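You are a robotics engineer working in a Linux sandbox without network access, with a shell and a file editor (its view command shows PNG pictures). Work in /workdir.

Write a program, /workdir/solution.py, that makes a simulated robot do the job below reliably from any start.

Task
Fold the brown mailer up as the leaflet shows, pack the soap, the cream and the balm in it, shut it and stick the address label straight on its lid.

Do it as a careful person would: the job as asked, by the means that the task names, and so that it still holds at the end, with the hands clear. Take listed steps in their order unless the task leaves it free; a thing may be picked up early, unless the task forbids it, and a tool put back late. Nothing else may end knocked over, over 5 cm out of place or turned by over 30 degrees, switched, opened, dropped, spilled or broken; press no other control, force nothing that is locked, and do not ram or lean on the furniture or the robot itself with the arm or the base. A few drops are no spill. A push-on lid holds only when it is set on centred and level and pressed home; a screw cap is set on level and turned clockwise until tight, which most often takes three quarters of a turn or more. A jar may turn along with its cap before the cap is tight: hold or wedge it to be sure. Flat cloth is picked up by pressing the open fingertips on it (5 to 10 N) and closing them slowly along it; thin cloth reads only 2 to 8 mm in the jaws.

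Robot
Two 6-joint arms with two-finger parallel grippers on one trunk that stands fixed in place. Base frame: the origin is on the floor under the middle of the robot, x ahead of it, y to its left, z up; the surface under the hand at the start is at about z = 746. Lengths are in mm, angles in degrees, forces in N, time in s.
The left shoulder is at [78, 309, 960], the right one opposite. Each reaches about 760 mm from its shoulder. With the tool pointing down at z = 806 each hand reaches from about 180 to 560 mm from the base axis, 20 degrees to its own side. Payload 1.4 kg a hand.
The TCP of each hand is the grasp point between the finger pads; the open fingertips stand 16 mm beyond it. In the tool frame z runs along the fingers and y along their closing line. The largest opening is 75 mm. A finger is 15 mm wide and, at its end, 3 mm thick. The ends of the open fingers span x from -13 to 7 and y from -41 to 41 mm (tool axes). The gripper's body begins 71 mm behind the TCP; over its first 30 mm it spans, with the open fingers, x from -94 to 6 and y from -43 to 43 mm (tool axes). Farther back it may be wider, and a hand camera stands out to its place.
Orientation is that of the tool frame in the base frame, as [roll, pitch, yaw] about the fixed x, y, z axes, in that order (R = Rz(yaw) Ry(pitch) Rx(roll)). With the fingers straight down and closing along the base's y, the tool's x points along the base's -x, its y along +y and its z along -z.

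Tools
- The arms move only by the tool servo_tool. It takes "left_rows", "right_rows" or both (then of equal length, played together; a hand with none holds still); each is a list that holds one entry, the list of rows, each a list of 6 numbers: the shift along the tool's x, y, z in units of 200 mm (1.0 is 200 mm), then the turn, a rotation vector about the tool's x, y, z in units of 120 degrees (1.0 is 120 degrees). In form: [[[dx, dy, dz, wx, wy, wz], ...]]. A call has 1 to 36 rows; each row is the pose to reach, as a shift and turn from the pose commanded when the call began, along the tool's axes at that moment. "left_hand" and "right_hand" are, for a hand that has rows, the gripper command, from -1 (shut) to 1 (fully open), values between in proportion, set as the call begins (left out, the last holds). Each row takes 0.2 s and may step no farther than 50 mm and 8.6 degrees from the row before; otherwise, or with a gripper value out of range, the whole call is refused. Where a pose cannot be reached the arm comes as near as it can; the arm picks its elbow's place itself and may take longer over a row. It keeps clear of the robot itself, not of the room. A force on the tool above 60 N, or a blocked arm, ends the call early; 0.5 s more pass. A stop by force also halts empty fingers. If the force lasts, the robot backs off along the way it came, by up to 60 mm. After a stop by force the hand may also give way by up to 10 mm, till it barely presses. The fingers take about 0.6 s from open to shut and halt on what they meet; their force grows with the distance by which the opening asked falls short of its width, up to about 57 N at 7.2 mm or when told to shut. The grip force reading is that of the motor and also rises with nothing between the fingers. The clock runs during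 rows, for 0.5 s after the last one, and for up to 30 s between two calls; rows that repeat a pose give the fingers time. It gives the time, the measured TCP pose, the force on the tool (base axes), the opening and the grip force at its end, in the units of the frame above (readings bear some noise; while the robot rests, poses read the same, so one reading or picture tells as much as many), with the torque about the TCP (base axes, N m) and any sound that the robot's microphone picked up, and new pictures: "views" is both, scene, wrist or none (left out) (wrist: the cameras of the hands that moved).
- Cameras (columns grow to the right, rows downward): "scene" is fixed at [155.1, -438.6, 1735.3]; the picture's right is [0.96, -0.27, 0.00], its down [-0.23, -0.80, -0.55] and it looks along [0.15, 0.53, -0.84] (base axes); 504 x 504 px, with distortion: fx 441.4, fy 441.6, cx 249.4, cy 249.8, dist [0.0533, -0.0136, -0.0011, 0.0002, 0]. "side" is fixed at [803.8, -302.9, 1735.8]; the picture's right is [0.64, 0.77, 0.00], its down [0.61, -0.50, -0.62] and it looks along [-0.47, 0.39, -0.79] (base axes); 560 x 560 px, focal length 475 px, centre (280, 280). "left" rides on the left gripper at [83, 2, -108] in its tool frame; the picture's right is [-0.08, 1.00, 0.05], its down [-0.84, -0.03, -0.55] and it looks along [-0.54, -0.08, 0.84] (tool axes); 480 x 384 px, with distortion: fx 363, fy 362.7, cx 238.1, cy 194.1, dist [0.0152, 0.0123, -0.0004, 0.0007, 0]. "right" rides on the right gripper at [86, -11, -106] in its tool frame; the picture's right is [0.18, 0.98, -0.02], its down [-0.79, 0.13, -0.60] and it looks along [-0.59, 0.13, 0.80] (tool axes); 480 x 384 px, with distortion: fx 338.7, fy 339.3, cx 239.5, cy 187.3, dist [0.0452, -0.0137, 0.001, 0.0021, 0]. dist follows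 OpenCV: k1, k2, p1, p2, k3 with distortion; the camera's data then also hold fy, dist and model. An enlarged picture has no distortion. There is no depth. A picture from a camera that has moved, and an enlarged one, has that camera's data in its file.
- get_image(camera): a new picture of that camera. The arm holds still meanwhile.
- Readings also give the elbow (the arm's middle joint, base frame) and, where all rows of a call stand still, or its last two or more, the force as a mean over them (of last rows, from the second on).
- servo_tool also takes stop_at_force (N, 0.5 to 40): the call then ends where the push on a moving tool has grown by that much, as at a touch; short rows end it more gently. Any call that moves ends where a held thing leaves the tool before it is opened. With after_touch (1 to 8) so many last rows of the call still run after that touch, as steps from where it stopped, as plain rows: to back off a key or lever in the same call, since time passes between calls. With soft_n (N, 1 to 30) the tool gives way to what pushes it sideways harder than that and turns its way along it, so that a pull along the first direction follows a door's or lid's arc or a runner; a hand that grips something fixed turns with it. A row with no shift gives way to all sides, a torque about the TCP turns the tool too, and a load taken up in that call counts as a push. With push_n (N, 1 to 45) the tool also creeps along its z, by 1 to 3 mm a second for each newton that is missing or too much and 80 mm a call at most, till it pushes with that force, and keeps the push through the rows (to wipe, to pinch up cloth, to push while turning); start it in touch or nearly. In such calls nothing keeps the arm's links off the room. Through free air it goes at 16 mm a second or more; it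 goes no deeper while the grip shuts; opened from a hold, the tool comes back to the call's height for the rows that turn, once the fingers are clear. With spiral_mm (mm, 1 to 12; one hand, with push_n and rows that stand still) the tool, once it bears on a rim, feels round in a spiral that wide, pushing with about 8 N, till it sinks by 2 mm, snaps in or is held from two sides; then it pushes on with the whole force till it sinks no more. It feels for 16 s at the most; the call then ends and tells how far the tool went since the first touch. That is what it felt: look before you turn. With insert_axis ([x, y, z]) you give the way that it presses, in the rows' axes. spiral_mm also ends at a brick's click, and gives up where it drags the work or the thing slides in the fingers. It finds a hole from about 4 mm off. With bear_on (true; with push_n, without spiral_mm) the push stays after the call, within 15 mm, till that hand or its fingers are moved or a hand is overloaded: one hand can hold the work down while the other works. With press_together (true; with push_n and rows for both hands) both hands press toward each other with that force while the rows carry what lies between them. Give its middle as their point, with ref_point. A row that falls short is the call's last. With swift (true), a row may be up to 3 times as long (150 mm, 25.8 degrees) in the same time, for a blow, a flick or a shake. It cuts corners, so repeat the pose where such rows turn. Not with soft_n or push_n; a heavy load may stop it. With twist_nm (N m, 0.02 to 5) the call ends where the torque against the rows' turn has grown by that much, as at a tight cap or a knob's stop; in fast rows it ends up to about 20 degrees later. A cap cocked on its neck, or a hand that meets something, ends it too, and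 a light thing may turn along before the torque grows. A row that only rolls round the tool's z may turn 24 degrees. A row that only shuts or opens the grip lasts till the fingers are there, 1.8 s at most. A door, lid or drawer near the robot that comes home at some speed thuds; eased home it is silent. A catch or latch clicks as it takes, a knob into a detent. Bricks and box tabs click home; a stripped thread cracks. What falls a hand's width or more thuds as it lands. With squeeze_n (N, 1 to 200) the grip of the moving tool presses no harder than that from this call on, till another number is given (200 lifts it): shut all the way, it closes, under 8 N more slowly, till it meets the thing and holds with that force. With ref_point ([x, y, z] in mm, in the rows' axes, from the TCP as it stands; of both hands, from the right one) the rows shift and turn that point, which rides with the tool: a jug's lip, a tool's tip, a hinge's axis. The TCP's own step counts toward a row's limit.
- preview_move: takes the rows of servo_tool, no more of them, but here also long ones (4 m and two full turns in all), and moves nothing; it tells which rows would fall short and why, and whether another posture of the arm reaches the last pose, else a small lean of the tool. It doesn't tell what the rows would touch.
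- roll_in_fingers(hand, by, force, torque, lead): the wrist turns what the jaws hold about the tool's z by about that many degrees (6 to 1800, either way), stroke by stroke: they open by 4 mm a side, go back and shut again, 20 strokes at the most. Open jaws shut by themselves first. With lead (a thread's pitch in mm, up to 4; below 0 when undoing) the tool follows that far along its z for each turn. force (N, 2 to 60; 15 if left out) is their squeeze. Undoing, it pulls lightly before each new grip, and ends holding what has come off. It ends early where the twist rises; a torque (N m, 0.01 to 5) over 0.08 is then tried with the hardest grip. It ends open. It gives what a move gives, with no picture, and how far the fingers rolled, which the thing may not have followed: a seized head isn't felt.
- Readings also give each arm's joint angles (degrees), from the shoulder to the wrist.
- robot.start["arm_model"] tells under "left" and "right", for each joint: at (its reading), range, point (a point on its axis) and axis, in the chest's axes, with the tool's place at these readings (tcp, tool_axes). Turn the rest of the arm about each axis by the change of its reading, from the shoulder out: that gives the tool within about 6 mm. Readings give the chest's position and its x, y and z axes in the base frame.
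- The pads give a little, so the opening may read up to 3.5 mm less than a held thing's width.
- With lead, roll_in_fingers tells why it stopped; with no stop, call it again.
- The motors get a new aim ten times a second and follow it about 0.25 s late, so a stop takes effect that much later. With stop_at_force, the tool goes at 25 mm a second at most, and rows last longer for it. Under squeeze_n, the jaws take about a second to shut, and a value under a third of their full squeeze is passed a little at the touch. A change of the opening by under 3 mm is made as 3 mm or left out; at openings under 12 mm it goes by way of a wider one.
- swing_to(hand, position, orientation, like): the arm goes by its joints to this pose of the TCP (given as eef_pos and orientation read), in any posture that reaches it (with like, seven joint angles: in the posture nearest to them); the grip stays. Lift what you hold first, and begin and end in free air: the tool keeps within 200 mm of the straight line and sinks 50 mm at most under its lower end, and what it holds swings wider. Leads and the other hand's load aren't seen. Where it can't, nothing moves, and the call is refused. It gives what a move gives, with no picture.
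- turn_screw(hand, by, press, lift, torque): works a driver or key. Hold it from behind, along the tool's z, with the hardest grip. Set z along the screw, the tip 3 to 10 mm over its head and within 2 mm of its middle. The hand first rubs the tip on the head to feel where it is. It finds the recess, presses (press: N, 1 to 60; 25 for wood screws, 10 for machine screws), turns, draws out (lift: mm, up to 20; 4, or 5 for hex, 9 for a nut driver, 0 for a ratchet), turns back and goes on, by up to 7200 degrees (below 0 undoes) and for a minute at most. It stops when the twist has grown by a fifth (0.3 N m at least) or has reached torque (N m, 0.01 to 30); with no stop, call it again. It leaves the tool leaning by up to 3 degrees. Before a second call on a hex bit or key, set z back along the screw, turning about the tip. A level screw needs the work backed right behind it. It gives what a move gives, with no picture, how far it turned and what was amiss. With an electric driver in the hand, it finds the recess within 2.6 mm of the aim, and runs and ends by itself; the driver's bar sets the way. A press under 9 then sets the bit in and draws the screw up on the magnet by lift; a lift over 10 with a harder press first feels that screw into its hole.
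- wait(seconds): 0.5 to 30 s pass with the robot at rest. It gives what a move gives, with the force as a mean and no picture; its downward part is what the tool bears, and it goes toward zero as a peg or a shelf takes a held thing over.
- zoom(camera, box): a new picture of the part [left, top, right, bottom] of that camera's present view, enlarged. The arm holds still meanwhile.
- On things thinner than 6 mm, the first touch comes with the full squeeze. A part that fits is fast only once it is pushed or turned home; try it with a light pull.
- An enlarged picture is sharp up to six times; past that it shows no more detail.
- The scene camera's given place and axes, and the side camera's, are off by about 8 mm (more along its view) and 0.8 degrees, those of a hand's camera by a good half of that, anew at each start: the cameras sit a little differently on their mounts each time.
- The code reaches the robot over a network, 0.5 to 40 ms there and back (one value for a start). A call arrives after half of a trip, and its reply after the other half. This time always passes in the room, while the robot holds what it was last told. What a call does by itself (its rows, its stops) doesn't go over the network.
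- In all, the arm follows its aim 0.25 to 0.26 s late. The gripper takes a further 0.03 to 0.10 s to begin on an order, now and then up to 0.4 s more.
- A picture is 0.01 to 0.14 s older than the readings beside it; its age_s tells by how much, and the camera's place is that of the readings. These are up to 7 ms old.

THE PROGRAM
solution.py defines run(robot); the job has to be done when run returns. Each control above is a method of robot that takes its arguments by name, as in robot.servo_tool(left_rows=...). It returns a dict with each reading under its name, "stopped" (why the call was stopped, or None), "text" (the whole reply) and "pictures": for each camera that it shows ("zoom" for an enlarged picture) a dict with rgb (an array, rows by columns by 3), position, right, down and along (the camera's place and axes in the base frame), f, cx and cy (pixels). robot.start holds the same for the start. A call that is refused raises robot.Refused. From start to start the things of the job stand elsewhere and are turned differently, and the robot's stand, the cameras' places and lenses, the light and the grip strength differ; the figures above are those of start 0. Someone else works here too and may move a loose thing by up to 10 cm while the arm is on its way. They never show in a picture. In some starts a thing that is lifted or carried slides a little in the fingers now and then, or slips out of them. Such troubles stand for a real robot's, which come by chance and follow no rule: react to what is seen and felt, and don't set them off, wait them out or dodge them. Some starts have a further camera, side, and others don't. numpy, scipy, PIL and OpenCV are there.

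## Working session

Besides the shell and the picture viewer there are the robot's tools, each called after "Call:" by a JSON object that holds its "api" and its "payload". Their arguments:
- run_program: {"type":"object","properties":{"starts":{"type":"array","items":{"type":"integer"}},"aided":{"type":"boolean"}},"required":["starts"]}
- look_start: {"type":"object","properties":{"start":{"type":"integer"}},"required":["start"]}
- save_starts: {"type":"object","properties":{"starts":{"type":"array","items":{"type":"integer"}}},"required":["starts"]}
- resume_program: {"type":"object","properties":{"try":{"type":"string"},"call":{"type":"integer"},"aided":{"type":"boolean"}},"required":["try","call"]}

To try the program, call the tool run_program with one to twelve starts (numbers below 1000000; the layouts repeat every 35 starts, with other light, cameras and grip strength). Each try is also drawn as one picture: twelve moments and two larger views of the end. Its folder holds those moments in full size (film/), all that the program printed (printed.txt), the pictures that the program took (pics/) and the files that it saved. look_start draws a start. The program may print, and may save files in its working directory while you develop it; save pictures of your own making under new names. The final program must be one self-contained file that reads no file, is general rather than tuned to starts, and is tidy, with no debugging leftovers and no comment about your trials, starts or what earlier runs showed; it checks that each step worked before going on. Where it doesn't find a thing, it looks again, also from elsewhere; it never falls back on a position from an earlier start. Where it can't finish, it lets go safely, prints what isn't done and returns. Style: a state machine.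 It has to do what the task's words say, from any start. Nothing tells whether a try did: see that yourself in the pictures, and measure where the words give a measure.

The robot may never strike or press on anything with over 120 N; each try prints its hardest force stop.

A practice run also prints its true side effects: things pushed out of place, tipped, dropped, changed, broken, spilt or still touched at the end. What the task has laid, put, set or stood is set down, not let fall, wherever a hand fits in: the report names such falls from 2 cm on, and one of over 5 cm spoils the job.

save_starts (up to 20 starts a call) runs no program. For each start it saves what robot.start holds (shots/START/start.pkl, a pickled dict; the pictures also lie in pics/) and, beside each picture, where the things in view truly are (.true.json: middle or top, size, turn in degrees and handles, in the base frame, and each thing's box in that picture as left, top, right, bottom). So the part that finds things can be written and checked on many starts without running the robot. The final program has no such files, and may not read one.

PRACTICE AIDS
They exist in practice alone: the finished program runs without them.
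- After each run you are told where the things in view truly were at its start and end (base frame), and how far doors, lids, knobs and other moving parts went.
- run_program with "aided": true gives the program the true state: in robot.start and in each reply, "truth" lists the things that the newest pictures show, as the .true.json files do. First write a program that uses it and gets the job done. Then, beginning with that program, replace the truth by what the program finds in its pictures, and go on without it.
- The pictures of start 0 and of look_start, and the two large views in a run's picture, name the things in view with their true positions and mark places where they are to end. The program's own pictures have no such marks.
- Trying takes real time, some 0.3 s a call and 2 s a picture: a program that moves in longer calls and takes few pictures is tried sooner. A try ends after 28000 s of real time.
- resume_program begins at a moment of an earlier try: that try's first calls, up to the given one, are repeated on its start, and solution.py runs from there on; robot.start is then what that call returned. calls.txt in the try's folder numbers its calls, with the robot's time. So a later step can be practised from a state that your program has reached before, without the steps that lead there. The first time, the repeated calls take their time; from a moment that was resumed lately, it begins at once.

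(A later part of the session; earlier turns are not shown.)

```bash
cd /workdir && cat src/d_plan.py | head -100; cat tools/mock.py; cat tools/bm
```

```text
from c_rig import *  # DEV


# ---------------------------------------------------------------- room to move

def hand_spheres(opening):
    """Spheres (x, y, z, radius) in tool axes that fill the gripper and its camera."""
    spheres = []
    for z in (14.5, 11.5, 8.5, 5.5, 2, -2, -7, -13, -21, -31, -42, -53):
        r = np.interp(z, FINGER_Z, FINGER_HALF) / 2
        back = np.interp(z, (-53, -46, -33, 16), (-95, -73, -53, -6))
        for x in np.linspace(6.5 - r, back + 1.3 * r, 2 + int((6.5 - back) / (8 + 2 * r))):
            spheres += [(x, s * (opening / 2 + r), z, r + 0.5) for s in (1, -1)]
    reach = max(39, opening / 2 + 24) - 11
    spheres += [(x, y, -74, 14) for x in np.linspace(-4, -85, 4) for y in np.linspace(-reach, reach, 4)]
    spheres += [(-44, 0, z, 30) for z in (-105, -135)] + [(-80, 0, -98, 17), (84, 0, -120, 21)]
    spheres += [(x, 0, -120, 9) for x in (-5, 15, 35, 55)]
    return np.array(spheres, float)


LINK_BLEND = np.array([np.eye(5)[i] * (1 - s) + np.eye(5)[i + 1] * s for i in (0, 1) for s in np.arange(0, 1, 0.2)]
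                      + list(np.eye(5)[2:]))
LINK_RADII = vec(48, 38, 38, 38, 48, 52, 42, 38, 38, 38, 44, 40, 48)


def body_spheres(arm, poses, opening=0.0):
    """Centres (pose, sphere, 3) and radii of the whole arm at these tool poses, and its joints' margins."""
    poses = np.asarray(poses)
    q, joints = arm.posture(poses)
    hand = hand_spheres(opening)
    centres = hand[:, :3] @ np.swapaxes(poses[..., :3, :3], -1, -2) + poses[..., None, :3, 3]
    return np.concatenate([centres, LINK_BLEND @ joints], -2), np.r_[hand[:, 3], LINK_RADII], arm.chain.margin(q)


def box_distance(points, place, half):
    d = np.abs(apply(inv(place), points)) - half
    return np.linalg.norm(np.maximum(d, 0), axis=-1) + np.minimum(d.max(-1), 0)


def plate_gap(arm, q, opening, push=np.zeros(3)):
    """Room left before the robot would refuse these postures as too near its own mounting plate."""
    tools = arm.chain.links(q + arm.lead(q, push))[0]
    hand = hand_spheres(opening)
    hand = np.vstack([hand[hand[:, 3] > 6], (-44, 0, -175, 38)])
    centres = hand[:, :3] @ np.swapaxes(tools[..., :3, :3], -1, -2) + tools[..., None, :3, 3]
    plate = frame(p=arm.chain.points[0] * vec(1, 0, 1) - 80 * EZ)
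    return (box_distance(centres, plate, vec(126, 430, 36)) - hand[:, 3]).min(-1)


def sphere_gap(a, ra, b, rb):
    """Least gap between two sets of spheres; leading axes broadcast."""
    a, b = a.astype(np.float32), b.astype(np.float32)
    d2 = (a * a).sum(-1)[..., :, None] + (b * b).sum(-1)[..., None, :] - 2 * a @ np.swapaxes(b, -1, -2)
    return (np.sqrt(np.maximum(d2, 0)) - (ra[:, None] + rb).astype(np.float32)).min((-1, -2))


def card_distance(points, place, angles, skip=()):
    """Distance of points from the mailer's panels."""
    best = np.full(points.shape[:-1], 90.0)
    for name, t in folded(angles).items():
        if name not in skip:
            p = apply(inv(place @ t), points)
            above = np.maximum(np.abs(p[..., 2] - MID) - MID, 0)
            near = above < best
            beside = PANELS[name].outside(p[near][:, :2])
            best[near] = np.minimum(best[near], np.where(above[near] > 0, np.hypot(above[near], np.maximum(beside, 0)),
                                                         np.maximum(beside, -6)))
    return best


# How far (mm) a degree of each joint moves the hand.
LEVER = vec(8, 8, 7, 4.5, 3.5, 2)


def joint_line(a, b):
    return np.linspace(a, b, 2 + int(np.linalg.norm((b - a) * LEVER) / 7))[1:]


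def search_way(start, goal, free):
    """Corners of a free way in joint space, found by growing a tree from each end."""
    random = np.random.default_rng(0)
    trees = [[(start, None)], [(goal, None)]]

    def grow(tree, aim):
        i = int(np.argmin([np.linalg.norm((aim - q) * LEVER) for q, _ in tree]))
        line = joint_line(tree[i][0], aim)
        count = 0
        for first in range(0, len(line), 12):
            if count == first:
                count += int(np.cumprod(free(line[first:first + 12])).sum())
        if count > 2 or count == len(line):
            tree.append((line[-1 if count == len(line) else count - 2], i))
        return count == len(line)

    def branch(tree, i):
        return [] if i is None else [tree[i][0]] + branch(tree, tree[i][1])

    for turn in range(1500):
        near, far = trees[turn % 2], trees[1 - turn % 2]
        aim = near[random.integers(len(near))][0] + random.normal(size=6) * random.choice((20, 50, 110)) / LEVER
"""dry run of solution.py with an ideal fake robot (no physics); pictures are those of the start"""
import sys,pickle,os,numpy as np
from scipy.spatial.transform import Rotation
g={'__name__':'sol'}; exec(compile(open('/workdir/solution.py').read(),'solution.py','exec'),g)
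class R:
    Refused=RuntimeError
    def __init__(s,n):
        s.start=pickle.load(open(f'/workdir/shots/{n}/start.pkl','rb')); s.r={k:v for k,v in s.start.items() if k not in('pictures','arm_model')}; s.r['pictures']={}; s.first=True
    def servo_tool(s,**k):
        job=g['DEV']['job']; n=0
        for h,a in job.arms.items():
            if s.first: s.r[h+'_grip_width']=a.opening
            if h+'_rows' in k:
                rows=np.array(k[h+'_rows'][0]); n=len(rows); assert n<=36
                rows=np.r_[np.zeros((1,6)),rows]; m=3 if k.get('swift') else 1
                assert np.linalg.norm(np.diff(rows[:,:3],axis=0),axis=1).max()*200<=50*m,'step'
                Q=Rotation.from_rotvec(rows[:,3:]*120,degrees=True); assert np.degrees((Q[:-1].inv()*Q[1:]).magnitude().max())<=8.6*m,'turn'
            s.r[h+'_eef_pos']=list(a.aim[:3,3]); s.r[h+'_orientation']=list(Rotation.from_matrix(a.aim[:3,:3]).as_euler('xyz',degrees=True))
            s.r[h+'_joint angles']=list(np.insert(a.wanted,2,0))
            if h+'_hand' in k: s.r[h+'_grip_width']=max(2,37.5*(k[h+'_hand']+1))
        s.first=False; s.r['clock']+=.2*n+.55
        return dict(s.r)
    def preview_move(s,**k): print('p',end='',flush=True); return dict(text='')
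    def wait(s,seconds): return dict(s.r)
    def get_image(s,camera): return dict(stopped=None,pictures={camera:s.start['pictures'][camera]})
    def zoom(s,camera,box): return dict(stopped=None,pictures={'zoom':s.start['pictures'][camera]})
os.makedirs('/tmp/mock',exist_ok=True); os.chdir('/tmp/mock')
g['MOCK']=True
g['run'](R(int(sys.argv[1]) if len(sys.argv)>1 else 0)); print(open('notes.txt').read())
#!/bin/sh
# build + mock: tools/bm exp runs/../ck.pkl [start]
cd /workdir; python3 tools/build.py exp/$1.py ${2:+runs/$2} && timeout 200 python3 tools/mock.py ${3:-31} | cut -c1-440 | grep -v " at \[\|^ *[~^]*$" | tail -${4:-14}
```

```bash
cd /workdir && cat >> src/z_dev.py <<'E'
def draw(job, poses=None, angles=None, openings=None, name='/workdir/view/d.png', k=1.0):
    out = []; m = inv(job.place); angles = job.angles if angles is None else angles
    for ax in (np.array([[0, -1, 0], [-1, 0, 0]]), np.array([[0, -1, 0], [0, 0, -1]]), np.array([[-1, 0, 0], [0, 0, -1]])):
        im = np.full((420, 460, 3), 255, np.uint8); c = vec(230, 210 if ax[1, 0] else 390)
        P = lambda p: np.round(k * np.asarray(p) @ ax.T + c).astype(np.int32)
        for h, col in zip(HANDS, ((0, 0, 220), (220, 90, 0))):
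            a = job.arms[h]; ce, ra, _ = body_spheres(a, (poses or {}).get(h, a.goal), (openings or {}).get(h, a.opening))
            for p, r in zip(P(apply(m, ce)), ra): cv2.circle(im, tuple(map(int, p)), max(1, int(k * r)), col, 1)
        for n, t in folded(angles).items(): cv2.polylines(im, [P(apply(t, np.c_[PANELS[n].outline, np.full(len(PANELS[n].outline), MID)]))], True, (0, 90, 0), 2)
        for pl, half in job.boxes():
            cv2.polylines(im, [cv2.convexHull(P(apply(m @ pl, np.array([(x, y, z) for x in (1, -1) for y in (1, -1) for z in (1, -1)]) * half)))], True, (120, 120, 120), 1)
        out.append(im)
    cv2.imwrite(name, np.hstack(out))
E
python3 - <<'E'
s=open('/workdir/src/f_moves.py').read()
s=s.replace('''        if worst[best] >= 1.3:
            raise''','''        if worst[best] >= 1.3:
            k = stages[strains[:, best].argmax()]; "MOCK" in globals() and draw(self, {hand: k[0](*options[best][1])}, k[1], {hand: k[2]})  # TRACE
            raise''')
open('/workdir/src/f_moves.py','w').write(s)
E
tools/bm e13 039_start31/ck_135.pkl 31 3 | cut -c1-100
```

```text
[144 16s] choose left (0,) [1.8 2.4 2.6]
[144 16s] ll last): | main(robot) | job.raise_flap('left'); job.angles.update({'left outer':48,'left
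[144 16s] wall 1 cpu 2
```

View /workdir/view/d.png

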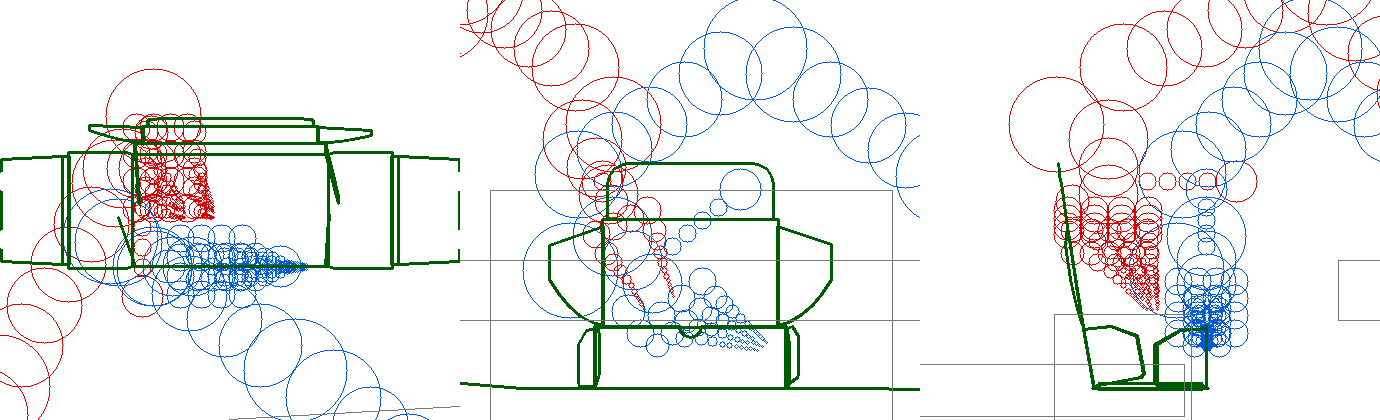

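```bash
cd /workdir && python3 - <<'E'
s=open('/workdir/src/f_moves.py').read()
s=s.replace("def choose(self, hand, options, stages, mate=True):","def choose(self, hand, options, stages, mate=True, skip=()):")
s=s.replace("for _, o in options], angles, opening, mate=mate)","for _, o in options], angles, opening, skip, mate)")
open('/workdir/src/f_moves.py','w').write(s)
s=open('/workdir/src/i_sides.py').read()
s=s.replace('''[(at, self.shape({"front": 0, **a}), opening) for a in shapes or [{}]], False))''','''[(at, {**upright, **a}, opening) for a in shapes or [{}]], False, ["front"]))''')
s=s.replace("for v in (35, 55)]","for v in (24, 40, 56)]")
open('/workdir/src/i_sides.py','w').write(s)
E
tools/bm e13 039_start31/ck_135.pkl 31 13 | cut -c1-200
```

```text
[136 0s] choose right (1, 40, 56) [0.6]
[139 7s] plan left ['81/77/-162', '74/66/-162', '74/66/180'] [0.6 0.7 0.4]
[139 7s] search left 2 [12.   4.3]
[144 16s] == CHECKPOINT ready TRUE 
[144 16s] choose left (0,) [1.8 2.4 2.7]
[144 16s] ll last): | main(robot) | job.raise_flap('left'); job.angles.update({'left outer':48,'left top':25,'left inner':8}); true_look(job); checkpoint(job,'flap up') | lean, = self.choose(hand, [(b
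[144 16s] wall 1 cpu 2
```

View /workdir/view/d.png

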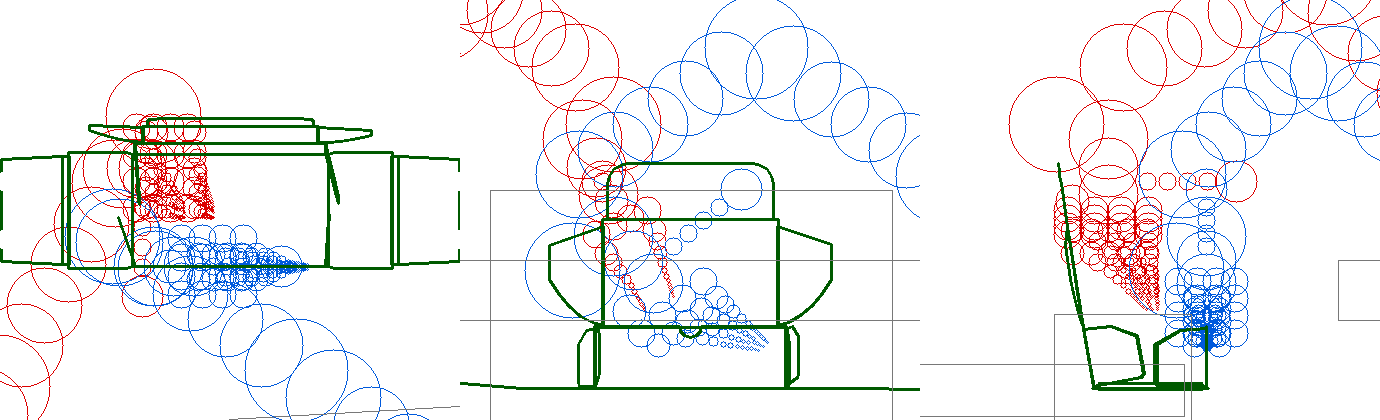

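```bash
cd /workdir && cat > /tmp/a.py <<'E'
import sys; sys.path.insert(0,'/workdir/tools')
from ctx import *
g,job=ctx('039_start31/ck_135.pkl','SideFolder'); globals().update({k:v for k,v in g.items() if k[0]!='_'})
true_obstacles(job)
job.angles.update({'back':60,'front':90,'left back ear':94,'left front ear':71,'right back ear':76,'right front ear':86})
print(job.angles)
for w in (1,-1):
  for v in (24,56):
    P=[fork(job.rim("front", (-DEPTH - HEIGHT, -v), 180), w, THICK, 90, b, depth=28) for b in range(-40,41,10)]
    print(w,v,job.strain('right',P,job.angles,44,['front'],False),job.strain('right',P,job.shape({'back':100}),44,['front'],False))
  print(job.arms['right'].posture(P)[0][::2],[lean_of(p) for p in P[::2]])
E
python3 /tmp/a.py
```

```text
{'bottom': 0, 'front': 90, 'left inner': 4.5, 'right front ear': 86, 'left top': 0.2, 'right outer': 0.0, 'left outer': 0.0, 'right top': 0.3, 'left back ear': 94, 'right inner': -0.4, 'left front ear': 71, 'back': 60, 'left wing': -5.2, 'lid': 1.3, 'tuck': -0.0, 'right back ear': 76, 'right wing': 0.0}
1 24 [0.  0.  0.  0.  0.  0.  0.  0.6 4.2] [1.9 1.8 1.8 1.8 1.8 1.4 0.6 0.6 4.2]
1 56 [0.  0.  0.  0.  0.  0.  0.  0.  0.6] [1.7 1.9 1.9 2.  1.9 1.6 1.3 0.8 0.6]
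[[ 28.2  16.6 135.5   3.   54.6 -50.9]
 [ 36.6  21.1 123.3  21.   72.7 -47.8]
 [ 43.5  31.  108.7  38.5  88.  -42.6]
 [ 48.5  44.7  91.9  57.3 100.4 -35.9]
 [ 51.8  61.2  72.6  78.5 110.1 -27.5]] ['-91/40/-91', '-91/20/-91', '89/0/-91', '89/20/-91', '89/40/-91']
-1 24 [4.6 4.6 4.7 4.9 5.2 5.5 5.8 6.2 6.6] [4.6 4.6 4.7 4.9 5.2 5.5 5.8 6.2 6.6]
-1 56 [4.  4.1 4.3 4.5 4.8 5.2 5.5 5.9 6.4] [4.  4.1 4.3 4.5 4.8 5.2 5.5 5.9 6.4]
[[ 15.4  25.7 141.8  -3.7  50.6 114.1]
 [ 23.1  19.4 135.2  14.6  70.3 118.4]
 [ 31.8  21.1 124.3  32.7  88.2 125.6]
 [ 39.6  29.6 109.9  52.3 102.8 135.3]
 [ 45.8  43.2  92.5  74.4 113.4 147. ]] ['-91/40/89', '-91/20/89', '89/0/89', '89/20/89', '89/40/89']
```

```bash
cd /workdir && sed -i "s/{'back':100}/{'back':88}/; s/,2,97,'lid'/,1.5,90,'lid'/" exp/e13.py && tools/bm e13 039_start31/ck_135.pkl 31 13 | cut -c1-200
```

```text
[136 0s] choose right (1, -40, 56) [0.]
[139 7s] plan left ['81/77/-162', '81/77/180', '74/66/180'] [0.6 0.9 0.4]
[139 7s] search left 2 [12.   4.3]
[144 16s] == CHECKPOINT ready TRUE 
[144 16s] choose left (20,) [0.  0.  0.1]
[152 31s] == CHECKPOINT flap up TRUE 
[152 31s] choose left (10,) [0.  0.9 1.8]
[152 31s] )); checkpoint(job,'rolled') | lean, = self.choose(hand, [(b / 200, (b,)) for b in range(0, 41, 5)], | [(lambda b: over(b, *steps[0]), self.angles, wide), | (lambda b: over(b, *steps[-1]), s
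[152 31s] wall 1 cpu 3
```

View /workdir/view/d.png

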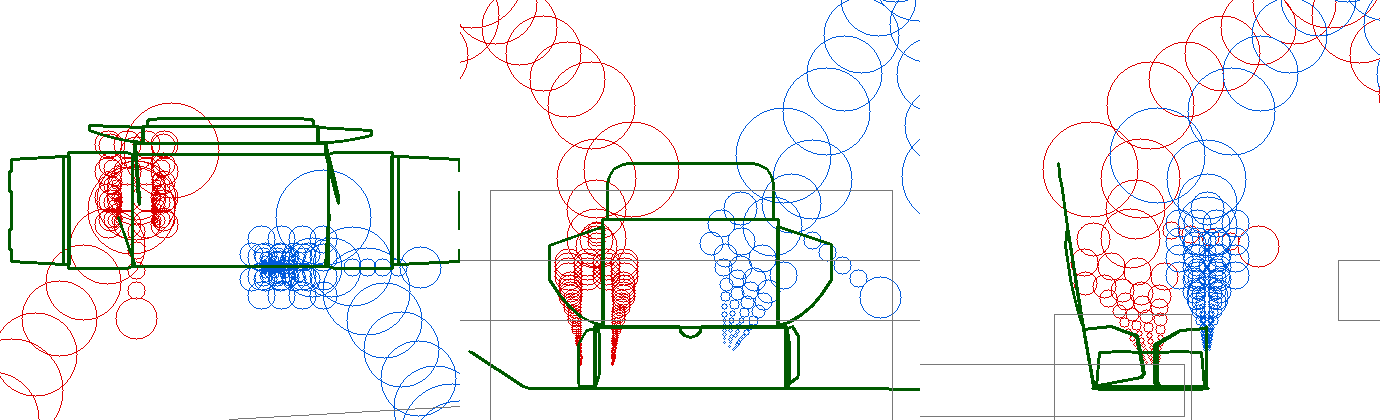

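```bash
cd /workdir && python3 - <<'E'
s=open('/workdir/src/i_sides.py').read()
s=s.replace('''                             (lambda b: over(b, *steps[-1]), self.shape({hand + " outer": 0}), wide),
                             (lambda b: astride(b, 12, 25, 0), self.shape({hand + " outer": 0}), 30)])''','''                             (lambda b: over(b, *steps[-1]), self.angles, wide),
                             (lambda b: astride(b, 12, 25, 0), self.angles, 30)],
                            skip=[n for n in PANELS if n.startswith(hand) and "wing" not in n])''')
open('/workdir/src/i_sides.py','w').write(s)
E
tools/bm e13 039_start31/ck_135.pkl 31 13 | cut -c1-200
```

```text
[136 0s] choose right (1, -40, 56) [0.]
[139 7s] plan left ['81/77/-162', '81/77/180', '74/66/180'] [0.6 0.9 0.4]
[139 7s] search left 2 [12.   4.3]
[144 16s] == CHECKPOINT ready TRUE 
[144 16s] choose left (20,) [0.  0.  0.1]
[152 31s] == CHECKPOINT flap up TRUE 
[152 31s] choose left (25,) [0. 0. 0.]
[170 49s] == CHECKPOINT rolled TRUE 
[170 49s] wall 2 cpu 3
```

Call:
{"api": "resume_program", "payload": {"try": "039_start31", "call": 135, "aided": true}}

```text
start 31: the program ran to its end; ended at 366 s after 17 calls; force stops 0; side effects: order front is still touched; picture: runs/041_start31/film.png
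truly, at the start (base frame, mm): brown mailer middle [376.0, -38.0, 746.0], turned -91.0 degrees; soap middle [579.0, 367.0, 759.0], turned -118.0 degrees; brown mailer inside top [380.0, -38.0, 747.0], turned -91.0 degrees; cream middle [484.0, 358.0, 760.0], turned 49.0 degrees; balm middle [420.0, 368.0, 759.0], turned -140.0 degrees; address label middle [374.0, -398.0, 819.0], turned -81.0 degrees; label feeder middle [399.0, -394.0, 782.0], turned -81.0 degrees; teal t-shirt middle [297.0, -599.0, 781.0], its own corners (two of the hem, then the upper outer ends) [[291.0, -678.0, 746.0], [285.0, -605.0, 746.0], [393.0, -556.0, 745.0], [210.0, -647.0, 745.0]], the middle of its top edge [315.0, -516.0, 749.0], 19% lying open; brown mailer right inner wall middle [374.0, -237.0, 746.0], turned to 0.0 degrees (shut 90.0, open 0.0); brown mailer right wall top middle [374.0, -203.0, 746.0], turned to 0.0 degrees (shut 90.0, open 0.0); washcloth middle [508.0, -575.0, 766.0], its own corners [[493.0, -622.0, 747.0], [571.0, -539.0, 747.0], [474.0, -552.0, 784.0], [410.0, -638.0, 747.0]], 28% lying open; brown mailer right front ear middle [288.0, -157.0, 746.0], turned to -0.0 degrees (shut 90.0, open 0.0); brown mailer right outer wall middle [375.0, -168.0, 746.0], turned to -0.0 degrees (shut 90.0, open 0.0); order board middle [484.0, 379.0, 747.0], turned -88.0 degrees; brown mailer right back ear middle [462.0, -159.0, 746.0], turned to 0.0 degrees (shut 90.0, open 0.0); left drawer of the table middle [431.0, 290.0, 649.0], slid to 0.0 (shut 0.0, open 310.0)
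truly, at the end (base frame, mm): brown mailer middle [374.0, -39.0, 746.0], turned -90.0 degrees; soap middle [579.0, 367.0, 759.0], turned -118.0 degrees; brown mailer inside top [378.0, -39.0, 747.0], turned -90.0 degrees; cream middle [484.0, 358.0, 760.0], turned 49.0 degrees; balm middle [420.0, 368.0, 759.0], turned -140.0 degrees; address label middle [374.0, -398.0, 819.0], turned -81.0 degrees; brown mailer front wall middle [317.0, -40.0, 777.0], turned to 89.7 degrees (shut 90.0, open 0.0); brown mailer right front ear middle [342.0, -136.0, 776.0], turned to 86.2 degrees (shut 90.0, open 0.0); brown mailer left inner wall middle [373.0, 159.0, 755.0], turned to 3.1 degrees (shut 90.0, open 0.0); brown mailer left wall top middle [373.0, 125.0, 747.0], turned to 11.3 degrees (shut 90.0, open 0.0); brown mailer left front ear middle [341.0, 63.0, 776.0], turned to 71.6 degrees (shut 90.0, open 0.0); brown mailer right back ear middle [413.0, -140.0, 780.0], turned to 76.5 degrees (shut 90.0, open 0.0); brown mailer left outer wall middle [373.0, 91.0, 746.0], turned to 0.1 degrees (shut 90.0, open 0.0); brown mailer right outer wall middle [374.0, -169.0, 746.0], turned to 0.6 degrees (shut 90.0, open 0.0); brown mailer left lid wing middle [457.0, 71.0, 861.0], turned to -5.3 degrees (shut 90.0, open 0.0); brown mailer left back ear middle [412.0, 54.0, 781.0], turned to 94.5 degrees (shut 90.0, open 0.0)
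truly, parts that move: brown mailer right inner wall turns from 90 (shut) to 0 (open) degrees: 0 at the start, -0.4 to 0 on the way, -0.3 at the end; brown mailer right wall top turns from 90 (shut) to 0 (open) degrees: 0 at the start, 0 to 0.4 on the way, 0.4 at the end; brown mailer right front ear turns from 90 (shut) to 0 (open) degrees: -0 at the start, -0 to 86.3 on the way, 86.2 at the end; brown mailer right outer wall turns from 90 (shut) to 0 (open) degrees: -0 at the start, -0 to 3.4 on the way, 0.6 at the end; brown mailer right back ear turns from 90 (shut) to 0 (open) degrees: 0 at the start, 0 to 76.5 on the way, 76.5 at the end; left drawer of the table slides from 0 (shut) to 310 (open) mm: 0 at the start, 0 to 0 on the way, 0 at the end; right drawer of the table slides from 0 (shut) to 310 (open) mm: 0 at the start, 0 to 0 on the way, 0 at the end; brown mailer left inner wall turns from 90 (shut) to 0 (open) degrees: 4.5 at the start, 3.1 to 6.5 on the way, 3.1 at the end
```

```bash
cd /workdir && tools/n | sed 's/Rfront ear=[0-9]* //; s/Rback ear=[0-9]* //' | cut -c1-250; python3 tools/show.py -c 3 -s 400
```

```text
[136 326s] look [-5.1 5. 1. ] box[378, -33, 746] yaw-1 tilt0 Linner=4
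[136 326s] choose right (1, -40, 56) [0.]
[138 332s] took r at [-59.1 -39.1 41.4] err [-2.6 -1.1 -1.7] F [-0.9 0.1 0.5] w 2.30 box[375, -33, 746] yaw0 tilt0 front=90 back=62 Lfront ear=71 Lback ear=94
[139 334s] plan left ['81/77/-162', '74/66/180', '74/66/180'] [0.6 0.6 0.4]
[139 334s] search left 3 [12. 3.2]
[141 342s] back l at [ 63.8 69.4 108.6] err [ 0.7 -0.6 -1.6] F [ 3.2 0.5 -1.1] w 0.00 box[375, -33, 746] yaw0 tilt0 Llid wing=-5 front=90 Lback ear=94 back=88 Lfront ear=71
[143 344s] back l at [124.5 69.8 86.7] err [-0. -0.2 -1.3] F [-7.4 -1.1 1.5] w 0.00 box[375, -33, 746] yaw0 tilt0 front=90 Llid wing=-5 Lback ear=94 back=80
[144 345s] look [-3. -0.1 1. ] box[375, -33, 746] yaw0 tilt0 front=90 Llid wing=-5 Lback ear=94 back=80
[144 345s] == CHECKPOINT ready box[375, -33, 746] yaw0 tilt0 front=90 Llid wing=-5 Lback ear=94 back=80
[144 345s] choose left (20,) [0. 0. 0.2]
[146 349s] heeled r at [-59.1 -47.8 56. ] err [-2.6 -5.9 -2. ] F [-3. -0.6 0.7] w 2.30 box[373, -42, 758] yaw0 tilt6 Linner=4 front=85 Router=3 back=78 Lfront ear=71
[148 352s] under l at [ -1.4 194.1 40.2] err [ 0.6 -0.2 -1. ] F [-0.4 0.1 -1.2] w 60.10 box[374, -39, 746] yaw0 tilt0 Linner=6 front=90 Ltop=3 Louter=6 Lfront ear=71 Lback ear=94 back=78
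[149 357s] flap up l at [-4.2 33.5 81. ] err [-2.2 2.9 -5.1] F [-0.5 0.5 -0.3] w 30.00 box[374, -39, 746] yaw0 tilt0 front=90 Lback ear=94 Lfront ear=72 back=78 Llid wing=-5
[151 365s] flap eased l at [ -3.7 172.3 83.8] err [-1.7 -1.4 -1.9] F [-4.1 0.3 0.8] w 30.00 box[374, -39, 746] yaw0 tilt0 front=90 Linner=3 Ltop=11 Lfront ear=72 Llid wing=-5 Lback ear=94
[152 366s] look [-0.9 -6. 0. ] box[374, -39, 746] yaw0 tilt0 front=90 Linner=3 Ltop=11 Lfront ear=72 Llid wing=-5 Lback ear=94
[152 366s] == CHECKPOINT flap up box[374, -39, 746] yaw0 tilt0 front=90 Linner=3 Ltop=11 Lfront ear=72 Llid wing=-5 Lback ear=94
[152 366s] choose left (15,) [17.6 0.4 0.7]
[152 366s] , = self.choose(hand, [(b / 200, (b,)) for b in range(0, 41, 5)], | [(lambda b: over(b, *steps[0]), self.angles, wide), | (lambda b: over(b, *steps[-1]), self.angles, wide), | (lambda b: astride(b, 12, 25, 0), self.angl
[152 366s] wall 94 cpu 2
/workdir/runs/041_start31 0Traceback (most recent call last):
  File "/workdir/tools/show.py", line 14, in <module>
    print(run,len(ims)); sheet(ims,min(a.c,len(ims)),'/workdir/view/a.png')
                         ~~~~~^^^^^^^^^^^^^^^^^^^^^^^^^^^^^^^^^^^^^^^^^^^^^
  File "/workdir/tools/sheet.py", line 4, in sheet
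    h=max(i.shape[0] for i in ims); w=max(i.shape[1] for i in ims)
ValueError: max() iterable argument is empty
```

View /workdir/view/a.png

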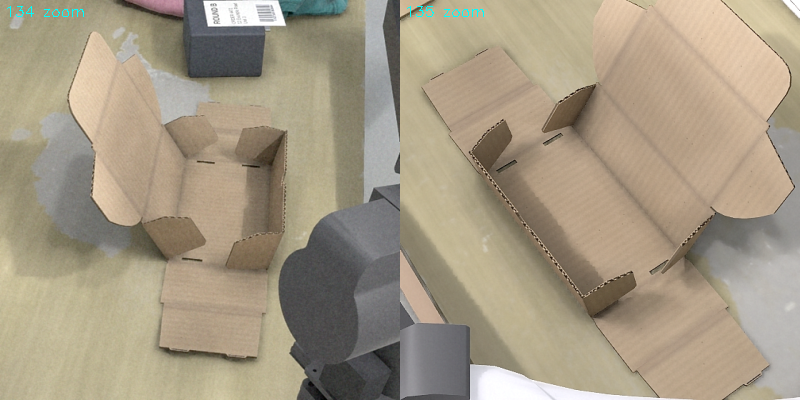

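```bash
cd /workdir && python3 - <<'E'
s=open('/workdir/src/i_sides.py').read()
s=s.replace('''        self.angles, self.grasp = upright, inv(self.place) @ pose
        self.rig.press(hand, -12 * EZ)
''','''        self.rig.press(hand, -12 * EZ)
        slip = gap(self.place, self.arms[hand].pose)[:3] - gap(self.place, pose)[:3]
        self.angles, self.grasp = upright, shifted(inv(self.place) @ pose, slip * EY)
        self.follow(hand)

    def follow(self, hand):
        """The box stands where the hand that grips it has got to."""
        pose = self.arms[hand].pose
        turn = placed(0, 0, heading_of(pose @ inv(self.grasp)))
        self.place = shifted(turn, (pose[:3, 3] - apply(turn, self.grasp[:3, 3])) * vec(1, 1, 0))
''')
s=s.replace('''-12 * EZ * (angle == 0)], 40)
''','''-12 * EZ * (angle == 0)], 40)
        if angle == 0:
            self.follow(hand)
''')
s=s.replace('''def on_flap(''','''def heading_of(pose):
    return math.degrees(math.atan2(pose[1, 0], pose[0, 0]))


def on_flap(''')
open('/workdir/src/i_sides.py','w').write(s)
s=open('/workdir/src/f_moves.py').read()
s=s.replace('''        arm = self.arms[hand]
        path, forces = [arm.goal], [arm.push]
''','''        arm = self.arms[hand]
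        if DEV.get("step") and len(poses) > 2: return [(self.shove(hand, [p], [f], speed, grip), st(self, "step", hand, DEV["step"](arm))) for p, f in zip(poses, pushes)]  # TRACE
        path, forces = [arm.goal], [arm.push]
''')
open('/workdir/src/f_moves.py','w').write(s)
s=open('/workdir/src/z_dev.py').read()
s=s.replace("if 'now' in t and 'mailer' in t['name'] and (abs(t['now']) > 1 or n in names): out.append('%s=%.0f' % (n, t['now']))",
"""if 'now' in t and 'mailer' in t['name'] and (abs(t['now'] - DEV.setdefault('last', {}).get(n, 0)) > 1.5 or n in names):
            out.append('%s=%.0f' % (n, t['now'])); DEV['last'][n] = t['now']""")
s=s.replace("""        if n == 'brown mailer': out.append('box%s yaw%.0f tilt%s' % ([int(v) for v in t['centre']], t['yaw'] + 90, t['tilt']))""",
"""        if n == 'brown mailer':
            b = 'box%s yaw%.0f tilt%s' % ([int(v) for v in t['centre']], t['yaw'] + 90, t['tilt'])
            if b != DEV.get('lastbox'): out.append(b)
            DEV['lastbox'] = b""")
s=s.replace("return 'TRUE ' + ' '.join(out)","return 'TRUE ' + ' '.join(sorted(out))")
open('/workdir/src/z_dev.py','w').write(s)
s=open('/workdir/tools/show.py').read()
s=s.replace("print(run,len(ims)); ","print(run,len(ims)); ims=ims or [__import__('numpy').zeros((20,20,3),'uint8')]; ")
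open('/workdir/tools/show.py','w').write(s)
E
cat > exp/e14.py <<'E'
def main(robot):
    job=revive(SideFolder,robot); rig=job.rig; true_obstacles(job)
    job.follow('right')
    DEV['step']=lambda a: vec(0,a.opening/2,16)
    job.raise_flap('left'); job.angles.update({'left outer':48,'left top':25,'left inner':8}); true_look(job); checkpoint(job,'flap up')
    DEV['step']=lambda a: vec(0,-a.opening/2,16)
    job.roll_flap('left'); job.park('left'); snap(job,130,at=(0,60,40)); checkpoint(job,'rolled')
E
tools/bm e14 041_start31/ck_144.pkl 31 13 | cut -c1-200
```

```text
[144 0s] choose left (20,) [0.  0.  0.3]
[157 17s] == CHECKPOINT flap up TRUE 
[157 17s] choose left (20,) [0.  0.2 0.6]
[178 36s] == CHECKPOINT rolled TRUE 
[178 36s] wall 1 cpu 1
```

Call:
{"api": "resume_program", "payload": {"try": "041_start31", "call": 144, "aided": true}}

```text
start 31: the program ran to its end; ended at 369 s after 13 calls; force stops 0; side effects: order front is still touched; picture: runs/042_start31/film.png
truly, at the start (base frame, mm): brown mailer middle [376.0, -38.0, 746.0], turned -91.0 degrees; soap middle [579.0, 367.0, 759.0], turned -118.0 degrees; brown mailer inside top [380.0, -38.0, 747.0], turned -91.0 degrees; cream middle [484.0, 358.0, 760.0], turned 49.0 degrees; balm middle [420.0, 368.0, 759.0], turned -140.0 degrees; address label middle [374.0, -398.0, 819.0], turned -81.0 degrees; label feeder middle [399.0, -394.0, 782.0], turned -81.0 degrees; teal t-shirt middle [297.0, -599.0, 781.0], its own corners (two of the hem, then the upper outer ends) [[291.0, -678.0, 746.0], [285.0, -605.0, 746.0], [393.0, -556.0, 745.0], [210.0, -647.0, 745.0]], the middle of its top edge [315.0, -516.0, 749.0], 19% lying open; brown mailer right inner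 wall middle [374.0, -237.0, 746.0], turned to 0.0 degrees (shut 90.0, open 0.0); brown mailer right wall top middle [374.0, -203.0, 746.0], turned to 0.0 degrees (shut 90.0, open 0.0); washcloth middle [508.0, -575.0, 766.0], its own corners [[493.0, -622.0, 747.0], [571.0, -539.0, 747.0], [474.0, -552.0, 784.0], [410.0, -638.0, 747.0]], 28% lying open; brown mailer right front ear middle [288.0, -157.0, 746.0], turned to -0.0 degrees (shut 90.0, open 0.0); brown mailer right outer wall middle [375.0, -168.0, 746.0], turned to -0.0 degrees (shut 90.0, open 0.0); order board middle [484.0, 379.0, 747.0], turned -88.0 degrees; brown mailer right back ear middle [462.0, -159.0, 746.0], turned to 0.0 degrees (shut 90.0, open 0.0); left drawer of the table middle [431.0, 290.0, 649.0], slid to 0.0 (shut 0.0, open 310.0)
truly, at the end (base frame, mm): brown mailer middle [372.0, -40.0, 746.0], turned -90.0 degrees; soap middle [579.0, 367.0, 759.0], turned -118.0 degrees; brown mailer inside top [376.0, -40.0, 747.0], turned -90.0 degrees; cream middle [484.0, 358.0, 760.0], turned 49.0 degrees; balm middle [420.0, 368.0, 759.0], turned -140.0 degrees; address label middle [374.0, -398.0, 819.0], turned -81.0 degrees; brown mailer front wall middle [316.0, -39.0, 777.0], turned to 89.7 degrees (shut 90.0, open 0.0); brown mailer right front ear middle [340.0, -136.0, 776.0], turned to 86.2 degrees (shut 90.0, open 0.0); brown mailer left inner wall middle [373.0, 158.0, 756.0], turned to 3.1 degrees (shut 90.0, open 0.0); brown mailer left wall top middle [373.0, 125.0, 747.0], turned to 12.5 degrees (shut 90.0, open 0.0); brown mailer left front ear middle [340.0, 63.0, 776.0], turned to 71.7 degrees (shut 90.0, open 0.0); brown mailer right back ear middle [411.0, -141.0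, 781.0], turned to 76.5 degrees (shut 90.0, open 0.0); brown mailer left outer wall middle [373.0, 90.0, 746.0], turned to 0.1 degrees (shut 90.0, open 0.0); brown mailer right outer wall middle [371.0, -170.0, 746.0], turned to 0.6 degrees (shut 90.0, open 0.0); brown mailer left lid wing middle [458.0, 70.0, 861.0], turned to -5.3 degrees (shut 90.0, open 0.0); brown mailer left back ear middle [412.0, 53.0, 781.0], turned to 94.5 degrees (shut 90.0, open 0.0)
truly, parts that move: brown mailer right inner wall turns from 90 (shut) to 0 (open) degrees: 0 at the start, -0.4 to 0 on the way, -0.3 at the end; brown mailer right wall top turns from 90 (shut) to 0 (open) degrees: 0 at the start, 0 to 0.3 on the way, 0.3 at the end; brown mailer right front ear turns from 90 (shut) to 0 (open) degrees: -0 at the start, -0 to 86.3 on the way, 86.2 at the end; brown mailer right outer wall turns from 90 (shut) to 0 (open) degrees: -0 at the start, -0 to 3.3 on the way, 0.6 at the end; brown mailer right back ear turns from 90 (shut) to 0 (open) degrees: 0 at the start, 0 to 76.5 on the way, 76.5 at the end; left drawer of the table slides from 0 (shut) to 310 (open) mm: 0 at the start, 0 to 0 on the way, 0 at the end; right drawer of the table slides from 0 (shut) to 310 (open) mm: 0 at the start, 0 to 0 on the way, 0 at the end; brown mailer left inner wall turns from 90 (shut) to 0 (open) degrees: 4.5 at the start, 3.1 to 16.7 on the way, 3.1 at the end
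```

```bash
cd /workdir && tools/n | cut -c1-250; python3 tools/show.py -c 3 -s 400
```

```text
[144 0s] choose left (20,) [0. 0. 0.3]
[146 349s] heeled r at [-57.3 -45. 57.6] err [-0.8 -3.1 -0.3] F [ 0. 0.7 -0.4] w 2.30 Lfront ear=71 Linner=4 Rback ear=76 Rfront ear=86 Router=3 back=78 box[373, -40, 759] yaw0 tilt7 front=84
[148 352s] under l at [ -0.1 200.7 40.2] err [ 1.3 0.9 -1. ] F [ 0.4 0. -1.4] w 60.10 Lback ear=94 Linner=7 Louter=6 Ltop=3 Router=1 box[372, -40, 746] yaw0 tilt0 front=90
[149 353s] step l at [ -0.5 208. 53.3] err [ 0.9 1.2 -2.8] F [ 2.9 0.5 -2.2] w 30.00 Linner=17 Louter=12 Ltop=14
[150 354s] step l at [ 0.6 173.8 94.4] err [ 1.8 -2.5 3.1] F [ 2.1 -0.4 0. ] w 30.00 Linner=3 Llid wing=-5 Louter=0 Ltop=12
[151 356s] step l at [ 0.8 133.2 113.8] err [ 1.6 -2.8 2.4] F [-1.2 0.3 0.6] w 30.00 
[152 357s] step l at [ 0.1 92. 113.4] err [ 0.5 -2.2 -0.2] F [-3.3 2.9 -0.7] w 30.00 
[153 358s] step l at [-1.7 64.1 98.4] err [-1.5 1.2 -1.9] F [-2.9 4.3 0.6] w 30.00 
[154 360s] step l at [-2.2 51.2 76.7] err [-2.1 1.5 -3. ] F [-0.6 0.9 1.6] w 30.00 
[154 360s] flap up l at [-2. 37.6 82.9] err [-2. 1.5 -3.2] F [-0.6 0.9 1.6] w 30.00 
[156 368s] flap eased l at [ -2.1 179.3 84.4] err [-0.9 0.1 -1.3] F [-1.5 -0.1 0. ] w 30.00 
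[157 369s] look [0.9 0.5 1. ] 
[157 369s] == CHECKPOINT flap up 
[157 369s] choose left (15,) [17.3 0.4 0.7]
[157 369s] , = self.choose(hand, [(b / 200, (b,)) for b in range(0, 41, 5)], | [(lambda b: over(b, *steps[0]), self.angles, wide), | (lambda b: over(b, *steps[-1]), self.angles, wide), | (lambda b: astride(b, 12, 25, 0), self.angl
[157 369s] wall 62 cpu 1
/workdir/runs/042_start31 0
```

```bash
cd /workdir && python3 - <<'E'
s=open('/workdir/src/i_sides.py').read()
s=s.replace('''    def heel(self, hand, angle):''','''    def lean_front(self, hand, angle):
        """Swing the gripped front wall round its crease."""
        poses = [self.panel("front", {"front": a}) @ inv(self.panel("front")) @ self.place @ self.grasp
                 for a in np.linspace(self.angles["front"], angle, 4)[1:]]
        self.shove(hand, poses, [-8 * EZ] * 3, 40)
        self.angles["front"], self.grasp = angle, inv(self.place) @ poses[-1]
        self.follow(hand)

    def heel(self, hand, angle):''')
open('/workdir/src/i_sides.py','w').write(s)
E
cat > exp/e14.py <<'E'
def main(robot):
    job=revive(SideFolder,robot); rig=job.rig; true_obstacles(job)
    job.follow('right'); job.lean_front('right',70)
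    DEV['step']=lambda a: vec(0,a.opening/2,16)
    job.raise_flap('left'); job.angles.update({'left outer':48,'left top':25,'left inner':8}); true_look(job); checkpoint(job,'flap up')
    DEV['step']=None
    job.lean_front('right',88)
    DEV['step']=lambda a: vec(0,-a.opening/2,16)
    job.roll_flap('left'); job.park('left'); snap(job,130,at=(0,60,40)); checkpoint(job,'rolled')
E
tools/bm e14 041_start31/ck_144.pkl 31 13 | cut -c1-200
```

```text
[145 1s] choose left (15,) [0.  0.  0.3]
[158 19s] == CHECKPOINT flap up TRUE 
[159 21s] choose left (10,) [0.  0.8 1.2]
[180 40s] == CHECKPOINT rolled TRUE 
[180 40s] wall 1 cpu 1
```

Call:
{"api": "resume_program", "payload": {"try": "041_start31", "call": 144, "aided": true}}

```text
start 31: the program ran to its end; ended at 393 s after 36 calls; force stops 0; side effects: order front is still touched; picture: runs/043_start31/film.png
truly, at the start (base frame, mm): brown mailer middle [376.0, -38.0, 746.0], turned -91.0 degrees; soap middle [579.0, 367.0, 759.0], turned -118.0 degrees; brown mailer inside top [380.0, -38.0, 747.0], turned -91.0 degrees; cream middle [484.0, 358.0, 760.0], turned 49.0 degrees; balm middle [420.0, 368.0, 759.0], turned -140.0 degrees; address label middle [374.0, -398.0, 819.0], turned -81.0 degrees; label feeder middle [399.0, -394.0, 782.0], turned -81.0 degrees; teal t-shirt middle [297.0, -599.0, 781.0], its own corners (two of the hem, then the upper outer ends) [[291.0, -678.0, 746.0], [285.0, -605.0, 746.0], [393.0, -556.0, 745.0], [210.0, -647.0, 745.0]], the middle of its top edge [315.0, -516.0, 749.0], 19% lying open; brown mailer right inner wall middle [374.0, -237.0, 746.0], turned to 0.0 degrees (shut 90.0, open 0.0); brown mailer right wall top middle [374.0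, -203.0, 746.0], turned to 0.0 degrees (shut 90.0, open 0.0); washcloth middle [508.0, -575.0, 766.0], its own corners [[493.0, -622.0, 747.0], [571.0, -539.0, 747.0], [474.0, -552.0, 784.0], [410.0, -638.0, 747.0]], 28% lying open; brown mailer right front ear middle [288.0, -157.0, 746.0], turned to -0.0 degrees (shut 90.0, open 0.0); brown mailer right outer wall middle [375.0, -168.0, 746.0], turned to -0.0 degrees (shut 90.0, open 0.0); order board middle [484.0, 379.0, 747.0], turned -88.0 degrees; brown mailer right back ear middle [462.0, -159.0, 746.0], turned to 0.0 degrees (shut 90.0, open 0.0); left drawer of the table middle [431.0, 290.0, 649.0], slid to 0.0 (shut 0.0, open 310.0)
truly, at the end (base frame, mm): brown mailer middle [370.0, -41.0, 746.0], turned -90.0 degrees; soap middle [579.0, 367.0, 759.0], turned -118.0 degrees; cream middle [484.0, 358.0, 760.0], turned 49.0 degrees; balm middle [420.0, 368.0, 759.0], turned -140.0 degrees; address label middle [374.0, -398.0, 819.0], turned -81.0 degrees; brown mailer front wall middle [312.0, -41.0, 777.0], turned to 87.5 degrees (shut 90.0, open 0.0); brown mailer right front ear middle [337.0, -137.0, 777.0], turned to 86.2 degrees (shut 90.0, open 0.0); brown mailer right back ear middle [407.0, -142.0, 780.0], turned to 76.5 degrees (shut 90.0, open 0.0); brown mailer right outer wall middle [369.0, -171.0, 746.0], turned to 0.6 degrees (shut 90.0, open 0.0); brown mailer back wall middle [432.0, -41.0, 777.0], turned to 79.7 degrees (shut 90.0, open 0.0); brown mailer right wall top middle [369.0, -206.0, 747.0], turned to 0.5 degrees (shut 90.0, open 0.0); brown mailer left front ear middle [337.0, 55.0, 777.0], turned to 87.8 degrees (shut 90.0, open 0.0); brown mailer lid middle [448.0,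 -41.0, 862.0], turned to -0.1 degrees (shut 90.0, open 0.0); brown mailer right lid wing middle [447.0, -152.0, 862.0], turned to 0.0 degrees (shut 90.0, open 0.0); brown mailer left inner wall middle [370.0, 67.0, 816.0], turned to 65.9 degrees (shut 90.0, open 0.0); brown mailer right inner wall middle [369.0, -240.0, 747.0], turned to 0.4 degrees (shut 90.0, open 0.0)
truly, parts that move: brown mailer right inner wall turns from 90 (shut) to 0 (open) degrees: 0 at the start, 0 to 0.4 on the way, 0.4 at the end; brown mailer right wall top turns from 90 (shut) to 0 (open) degrees: 0 at the start, 0 to 0.5 on the way, 0.5 at the end; brown mailer right front ear turns from 90 (shut) to 0 (open) degrees: -0 at the start, -0 to 86.3 on the way, 86.2 at the end; brown mailer right outer wall turns from 90 (shut) to 0 (open) degrees: -0 at the start, -0 to 1.7 on the way, 0.6 at the end; brown mailer right back ear turns from 90 (shut) to 0 (open) degrees: 0 at the start, 0 to 76.5 on the way, 76.5 at the end; left drawer of the table slides from 0 (shut) to 310 (open) mm: 0 at the start, 0 to 0 on the way, 0 at the end; brown mailer front wall turns from 90 (shut) to 0 (open) degrees: 89.6 at the start, 67 to 89.6 on the way, 87.5 at the end; brown mailer left lid wing turns from 90 (shut) to 0 (open) degrees: -5.3 at the start, -5.3 to -5.3 on the way, -5.3 at the end
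```

```bash
cd /workdir && tools/n | cut -c1-250; python3 tools/show.py -c 3 -s 400
```

```text
[145 346s] choose left (20,) [0. 0. 0.]
[147 350s] heeled r at [-72.1 -45.9 53.4] err [-1.7 -4.1 -2.1] F [-1.2 -0.6 0.5] w 2.30 Lback ear=94 Lfront ear=71 Linner=4 Rback ear=76 Rfront ear=86 Router=2 back=79 box[370, -42, 759] yaw0 tilt5 front=67
[149 353s] under l at [ 0.2 198.7 41.9] err [ 0.4 -0.6 0.6] F [ 0.8 -0.3 -2.1] w 60.10 Linner=7 Llid wing=-5 Louter=7 Ltop=3 box[370, -40, 746] yaw0 tilt0 front=70
[150 354s] step l at [ 1.1 206. 56.3] err [ 1.3 -0.3 0.2] F [ 1.4 1.8 -1.6] w 30.00 Linner=11 Louter=20 Ltop=8 box[370, -41, 746] yaw0 tilt1
[151 356s] step l at [ 2.7 177.3 91.4] err [2.8 1.6 0.1] F [ 3.8 -0.1 -1.9] w 30.00 Louter=41 box[370, -40, 746] yaw0 tilt0
[152 357s] step l at [ 2.6 136.2 112.6] err [2.4 0.7 1.2] F [ 1.4 1.3 -0.4] w 30.00 Lfront ear=78 Louter=64
[153 358s] step l at [ 2.3 94.2 113.7] err [1.8 0.6 0. ] F [-2.3 2.3 -0.1] w 30.00 Lfront ear=88 Louter=87
[154 360s] step l at [ 1.3 66. 99.7] err [ 0.6 3.6 -0.6] F [-4.4 5.2 1.9] w 30.00 Lback ear=111 Lfront ear=102 Linner=18 Louter=94 Ltop=24
[155 361s] step l at [ 1.4 52.4 78.8] err [ 0.6 3.2 -1. ] F [-3.7 1.9 3.8] w 30.00 Lfront ear=108 Ltop=56
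[155 361s] flap up l at [ 1.6 38.7 84.9] err [ 0.7 3.1 -1.2] F [-3.7 1.9 3.8] w 30.00 
[157 369s] flap eased l at [ -2.1 178.8 85.2] err [-2. 0.2 -0.5] F [-2.7 -1.4 0.5] w 30.00 Lback ear=95 Lfront ear=88 Linner=6 Louter=37 Ltop=26
[158 370s] look [1.3 1. 0.9] 
[158 370s] == CHECKPOINT flap up 
[159 372s] choose left (20,) [0. 0. 0.1]
[161 375s] step l at [ -3.3 121.7 103.4] err [-1.3 -3.5 2.4] F [-0.3 1. -1. ] w 62.00 Louter=66 Ltop=30 front=87
[162 377s] step l at [-3.4 72.6 93.6] err [-1.4 0.5 -2.8] F [-1.3 1.5 0.6] w 62.00 Lfront ear=90 Linner=9 Louter=90 Ltop=40
[163 378s] step l at [-3.6 58.9 73.2] err [-1.6 4.5 -4.1] F [-2.8 3.4 2.9] w 62.00 Lback ear=96 Linner=19 Ltop=65
[164 379s] step l at [-2.6 58.1 58.4] err [-0.6 4.1 0.8] F [-0.9 2. 2.6] w 62.00 Linner=38 Ltop=69
[164 379s] over l at [-2.8 88.1 50.5] err [-0.8 4.2 0.8] F [-0.9 2. 2.6] w 62.00 
[167 380s] pinch l at [-0.7 75.8 47. ] err [1.3 0.6 4.6] F [-3.1 2.4 1.7] w 50.30 Linner=46 box[370, -41, 746] yaw0 tilt0
[168 381s] pinch l at [-0.1 80.9 41.8] err [1.9 1. 6.7] F [-1.9 2.3 2.2] w 37.80 Linner=68 Ltop=64
[169 382s] pinch l at [ 1.3 84.5 36. ] err [ 3.3 -0.3 7.3] F [-0.2 0.9 4.4] w 30.40 Lback ear=93 Linner=88 Ltop=59
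[170 383s] pinch l at [ 1.2 88.7 34.6] err [ 3.2 -0.6 8.6] F [-1.3 1.8 5.3] w 21.40 Linner=102 Ltop=57
[171 385s] pinch l at [ 1.6 92.5 34.3] err [ 3.6 -0.8 8.3] F [-2.1 0.7 4.7] w 14.40 Lback ear=90 Linner=113
[172 386s] pinch l at [ 1.7 94.5 34.1] err [ 3.7 -0.8 8.1] F [ 0.6 -1.9 3.8] w 8.20 Linner=122
[173 387s] pinch l at [ 2.6 93. 32.7] err [ 4.6 -0.3 7.7] F [-0.6 -0.4 1.9] w 11.30 Ltop=53 back=80
[176 388s] open l at [ 1.8 89.6 29.5] err [ 3.8 -3.7 4.5] F [-0.4 0. 1.4] w 30.40 Linner=106 Ltop=51
[177 390s] off l at [-4.3 93.4 95.3] err [-2.3 0.1 0.3] F [-1.8 0.7 -1.7] w 30.40 Lfront ear=88 Linner=66 Louter=53 Ltop=36
[180 393s] == CHECKPOINT rolled 
[180 393s] wall 131 cpu 1
/workdir/runs/043_start31 6
```

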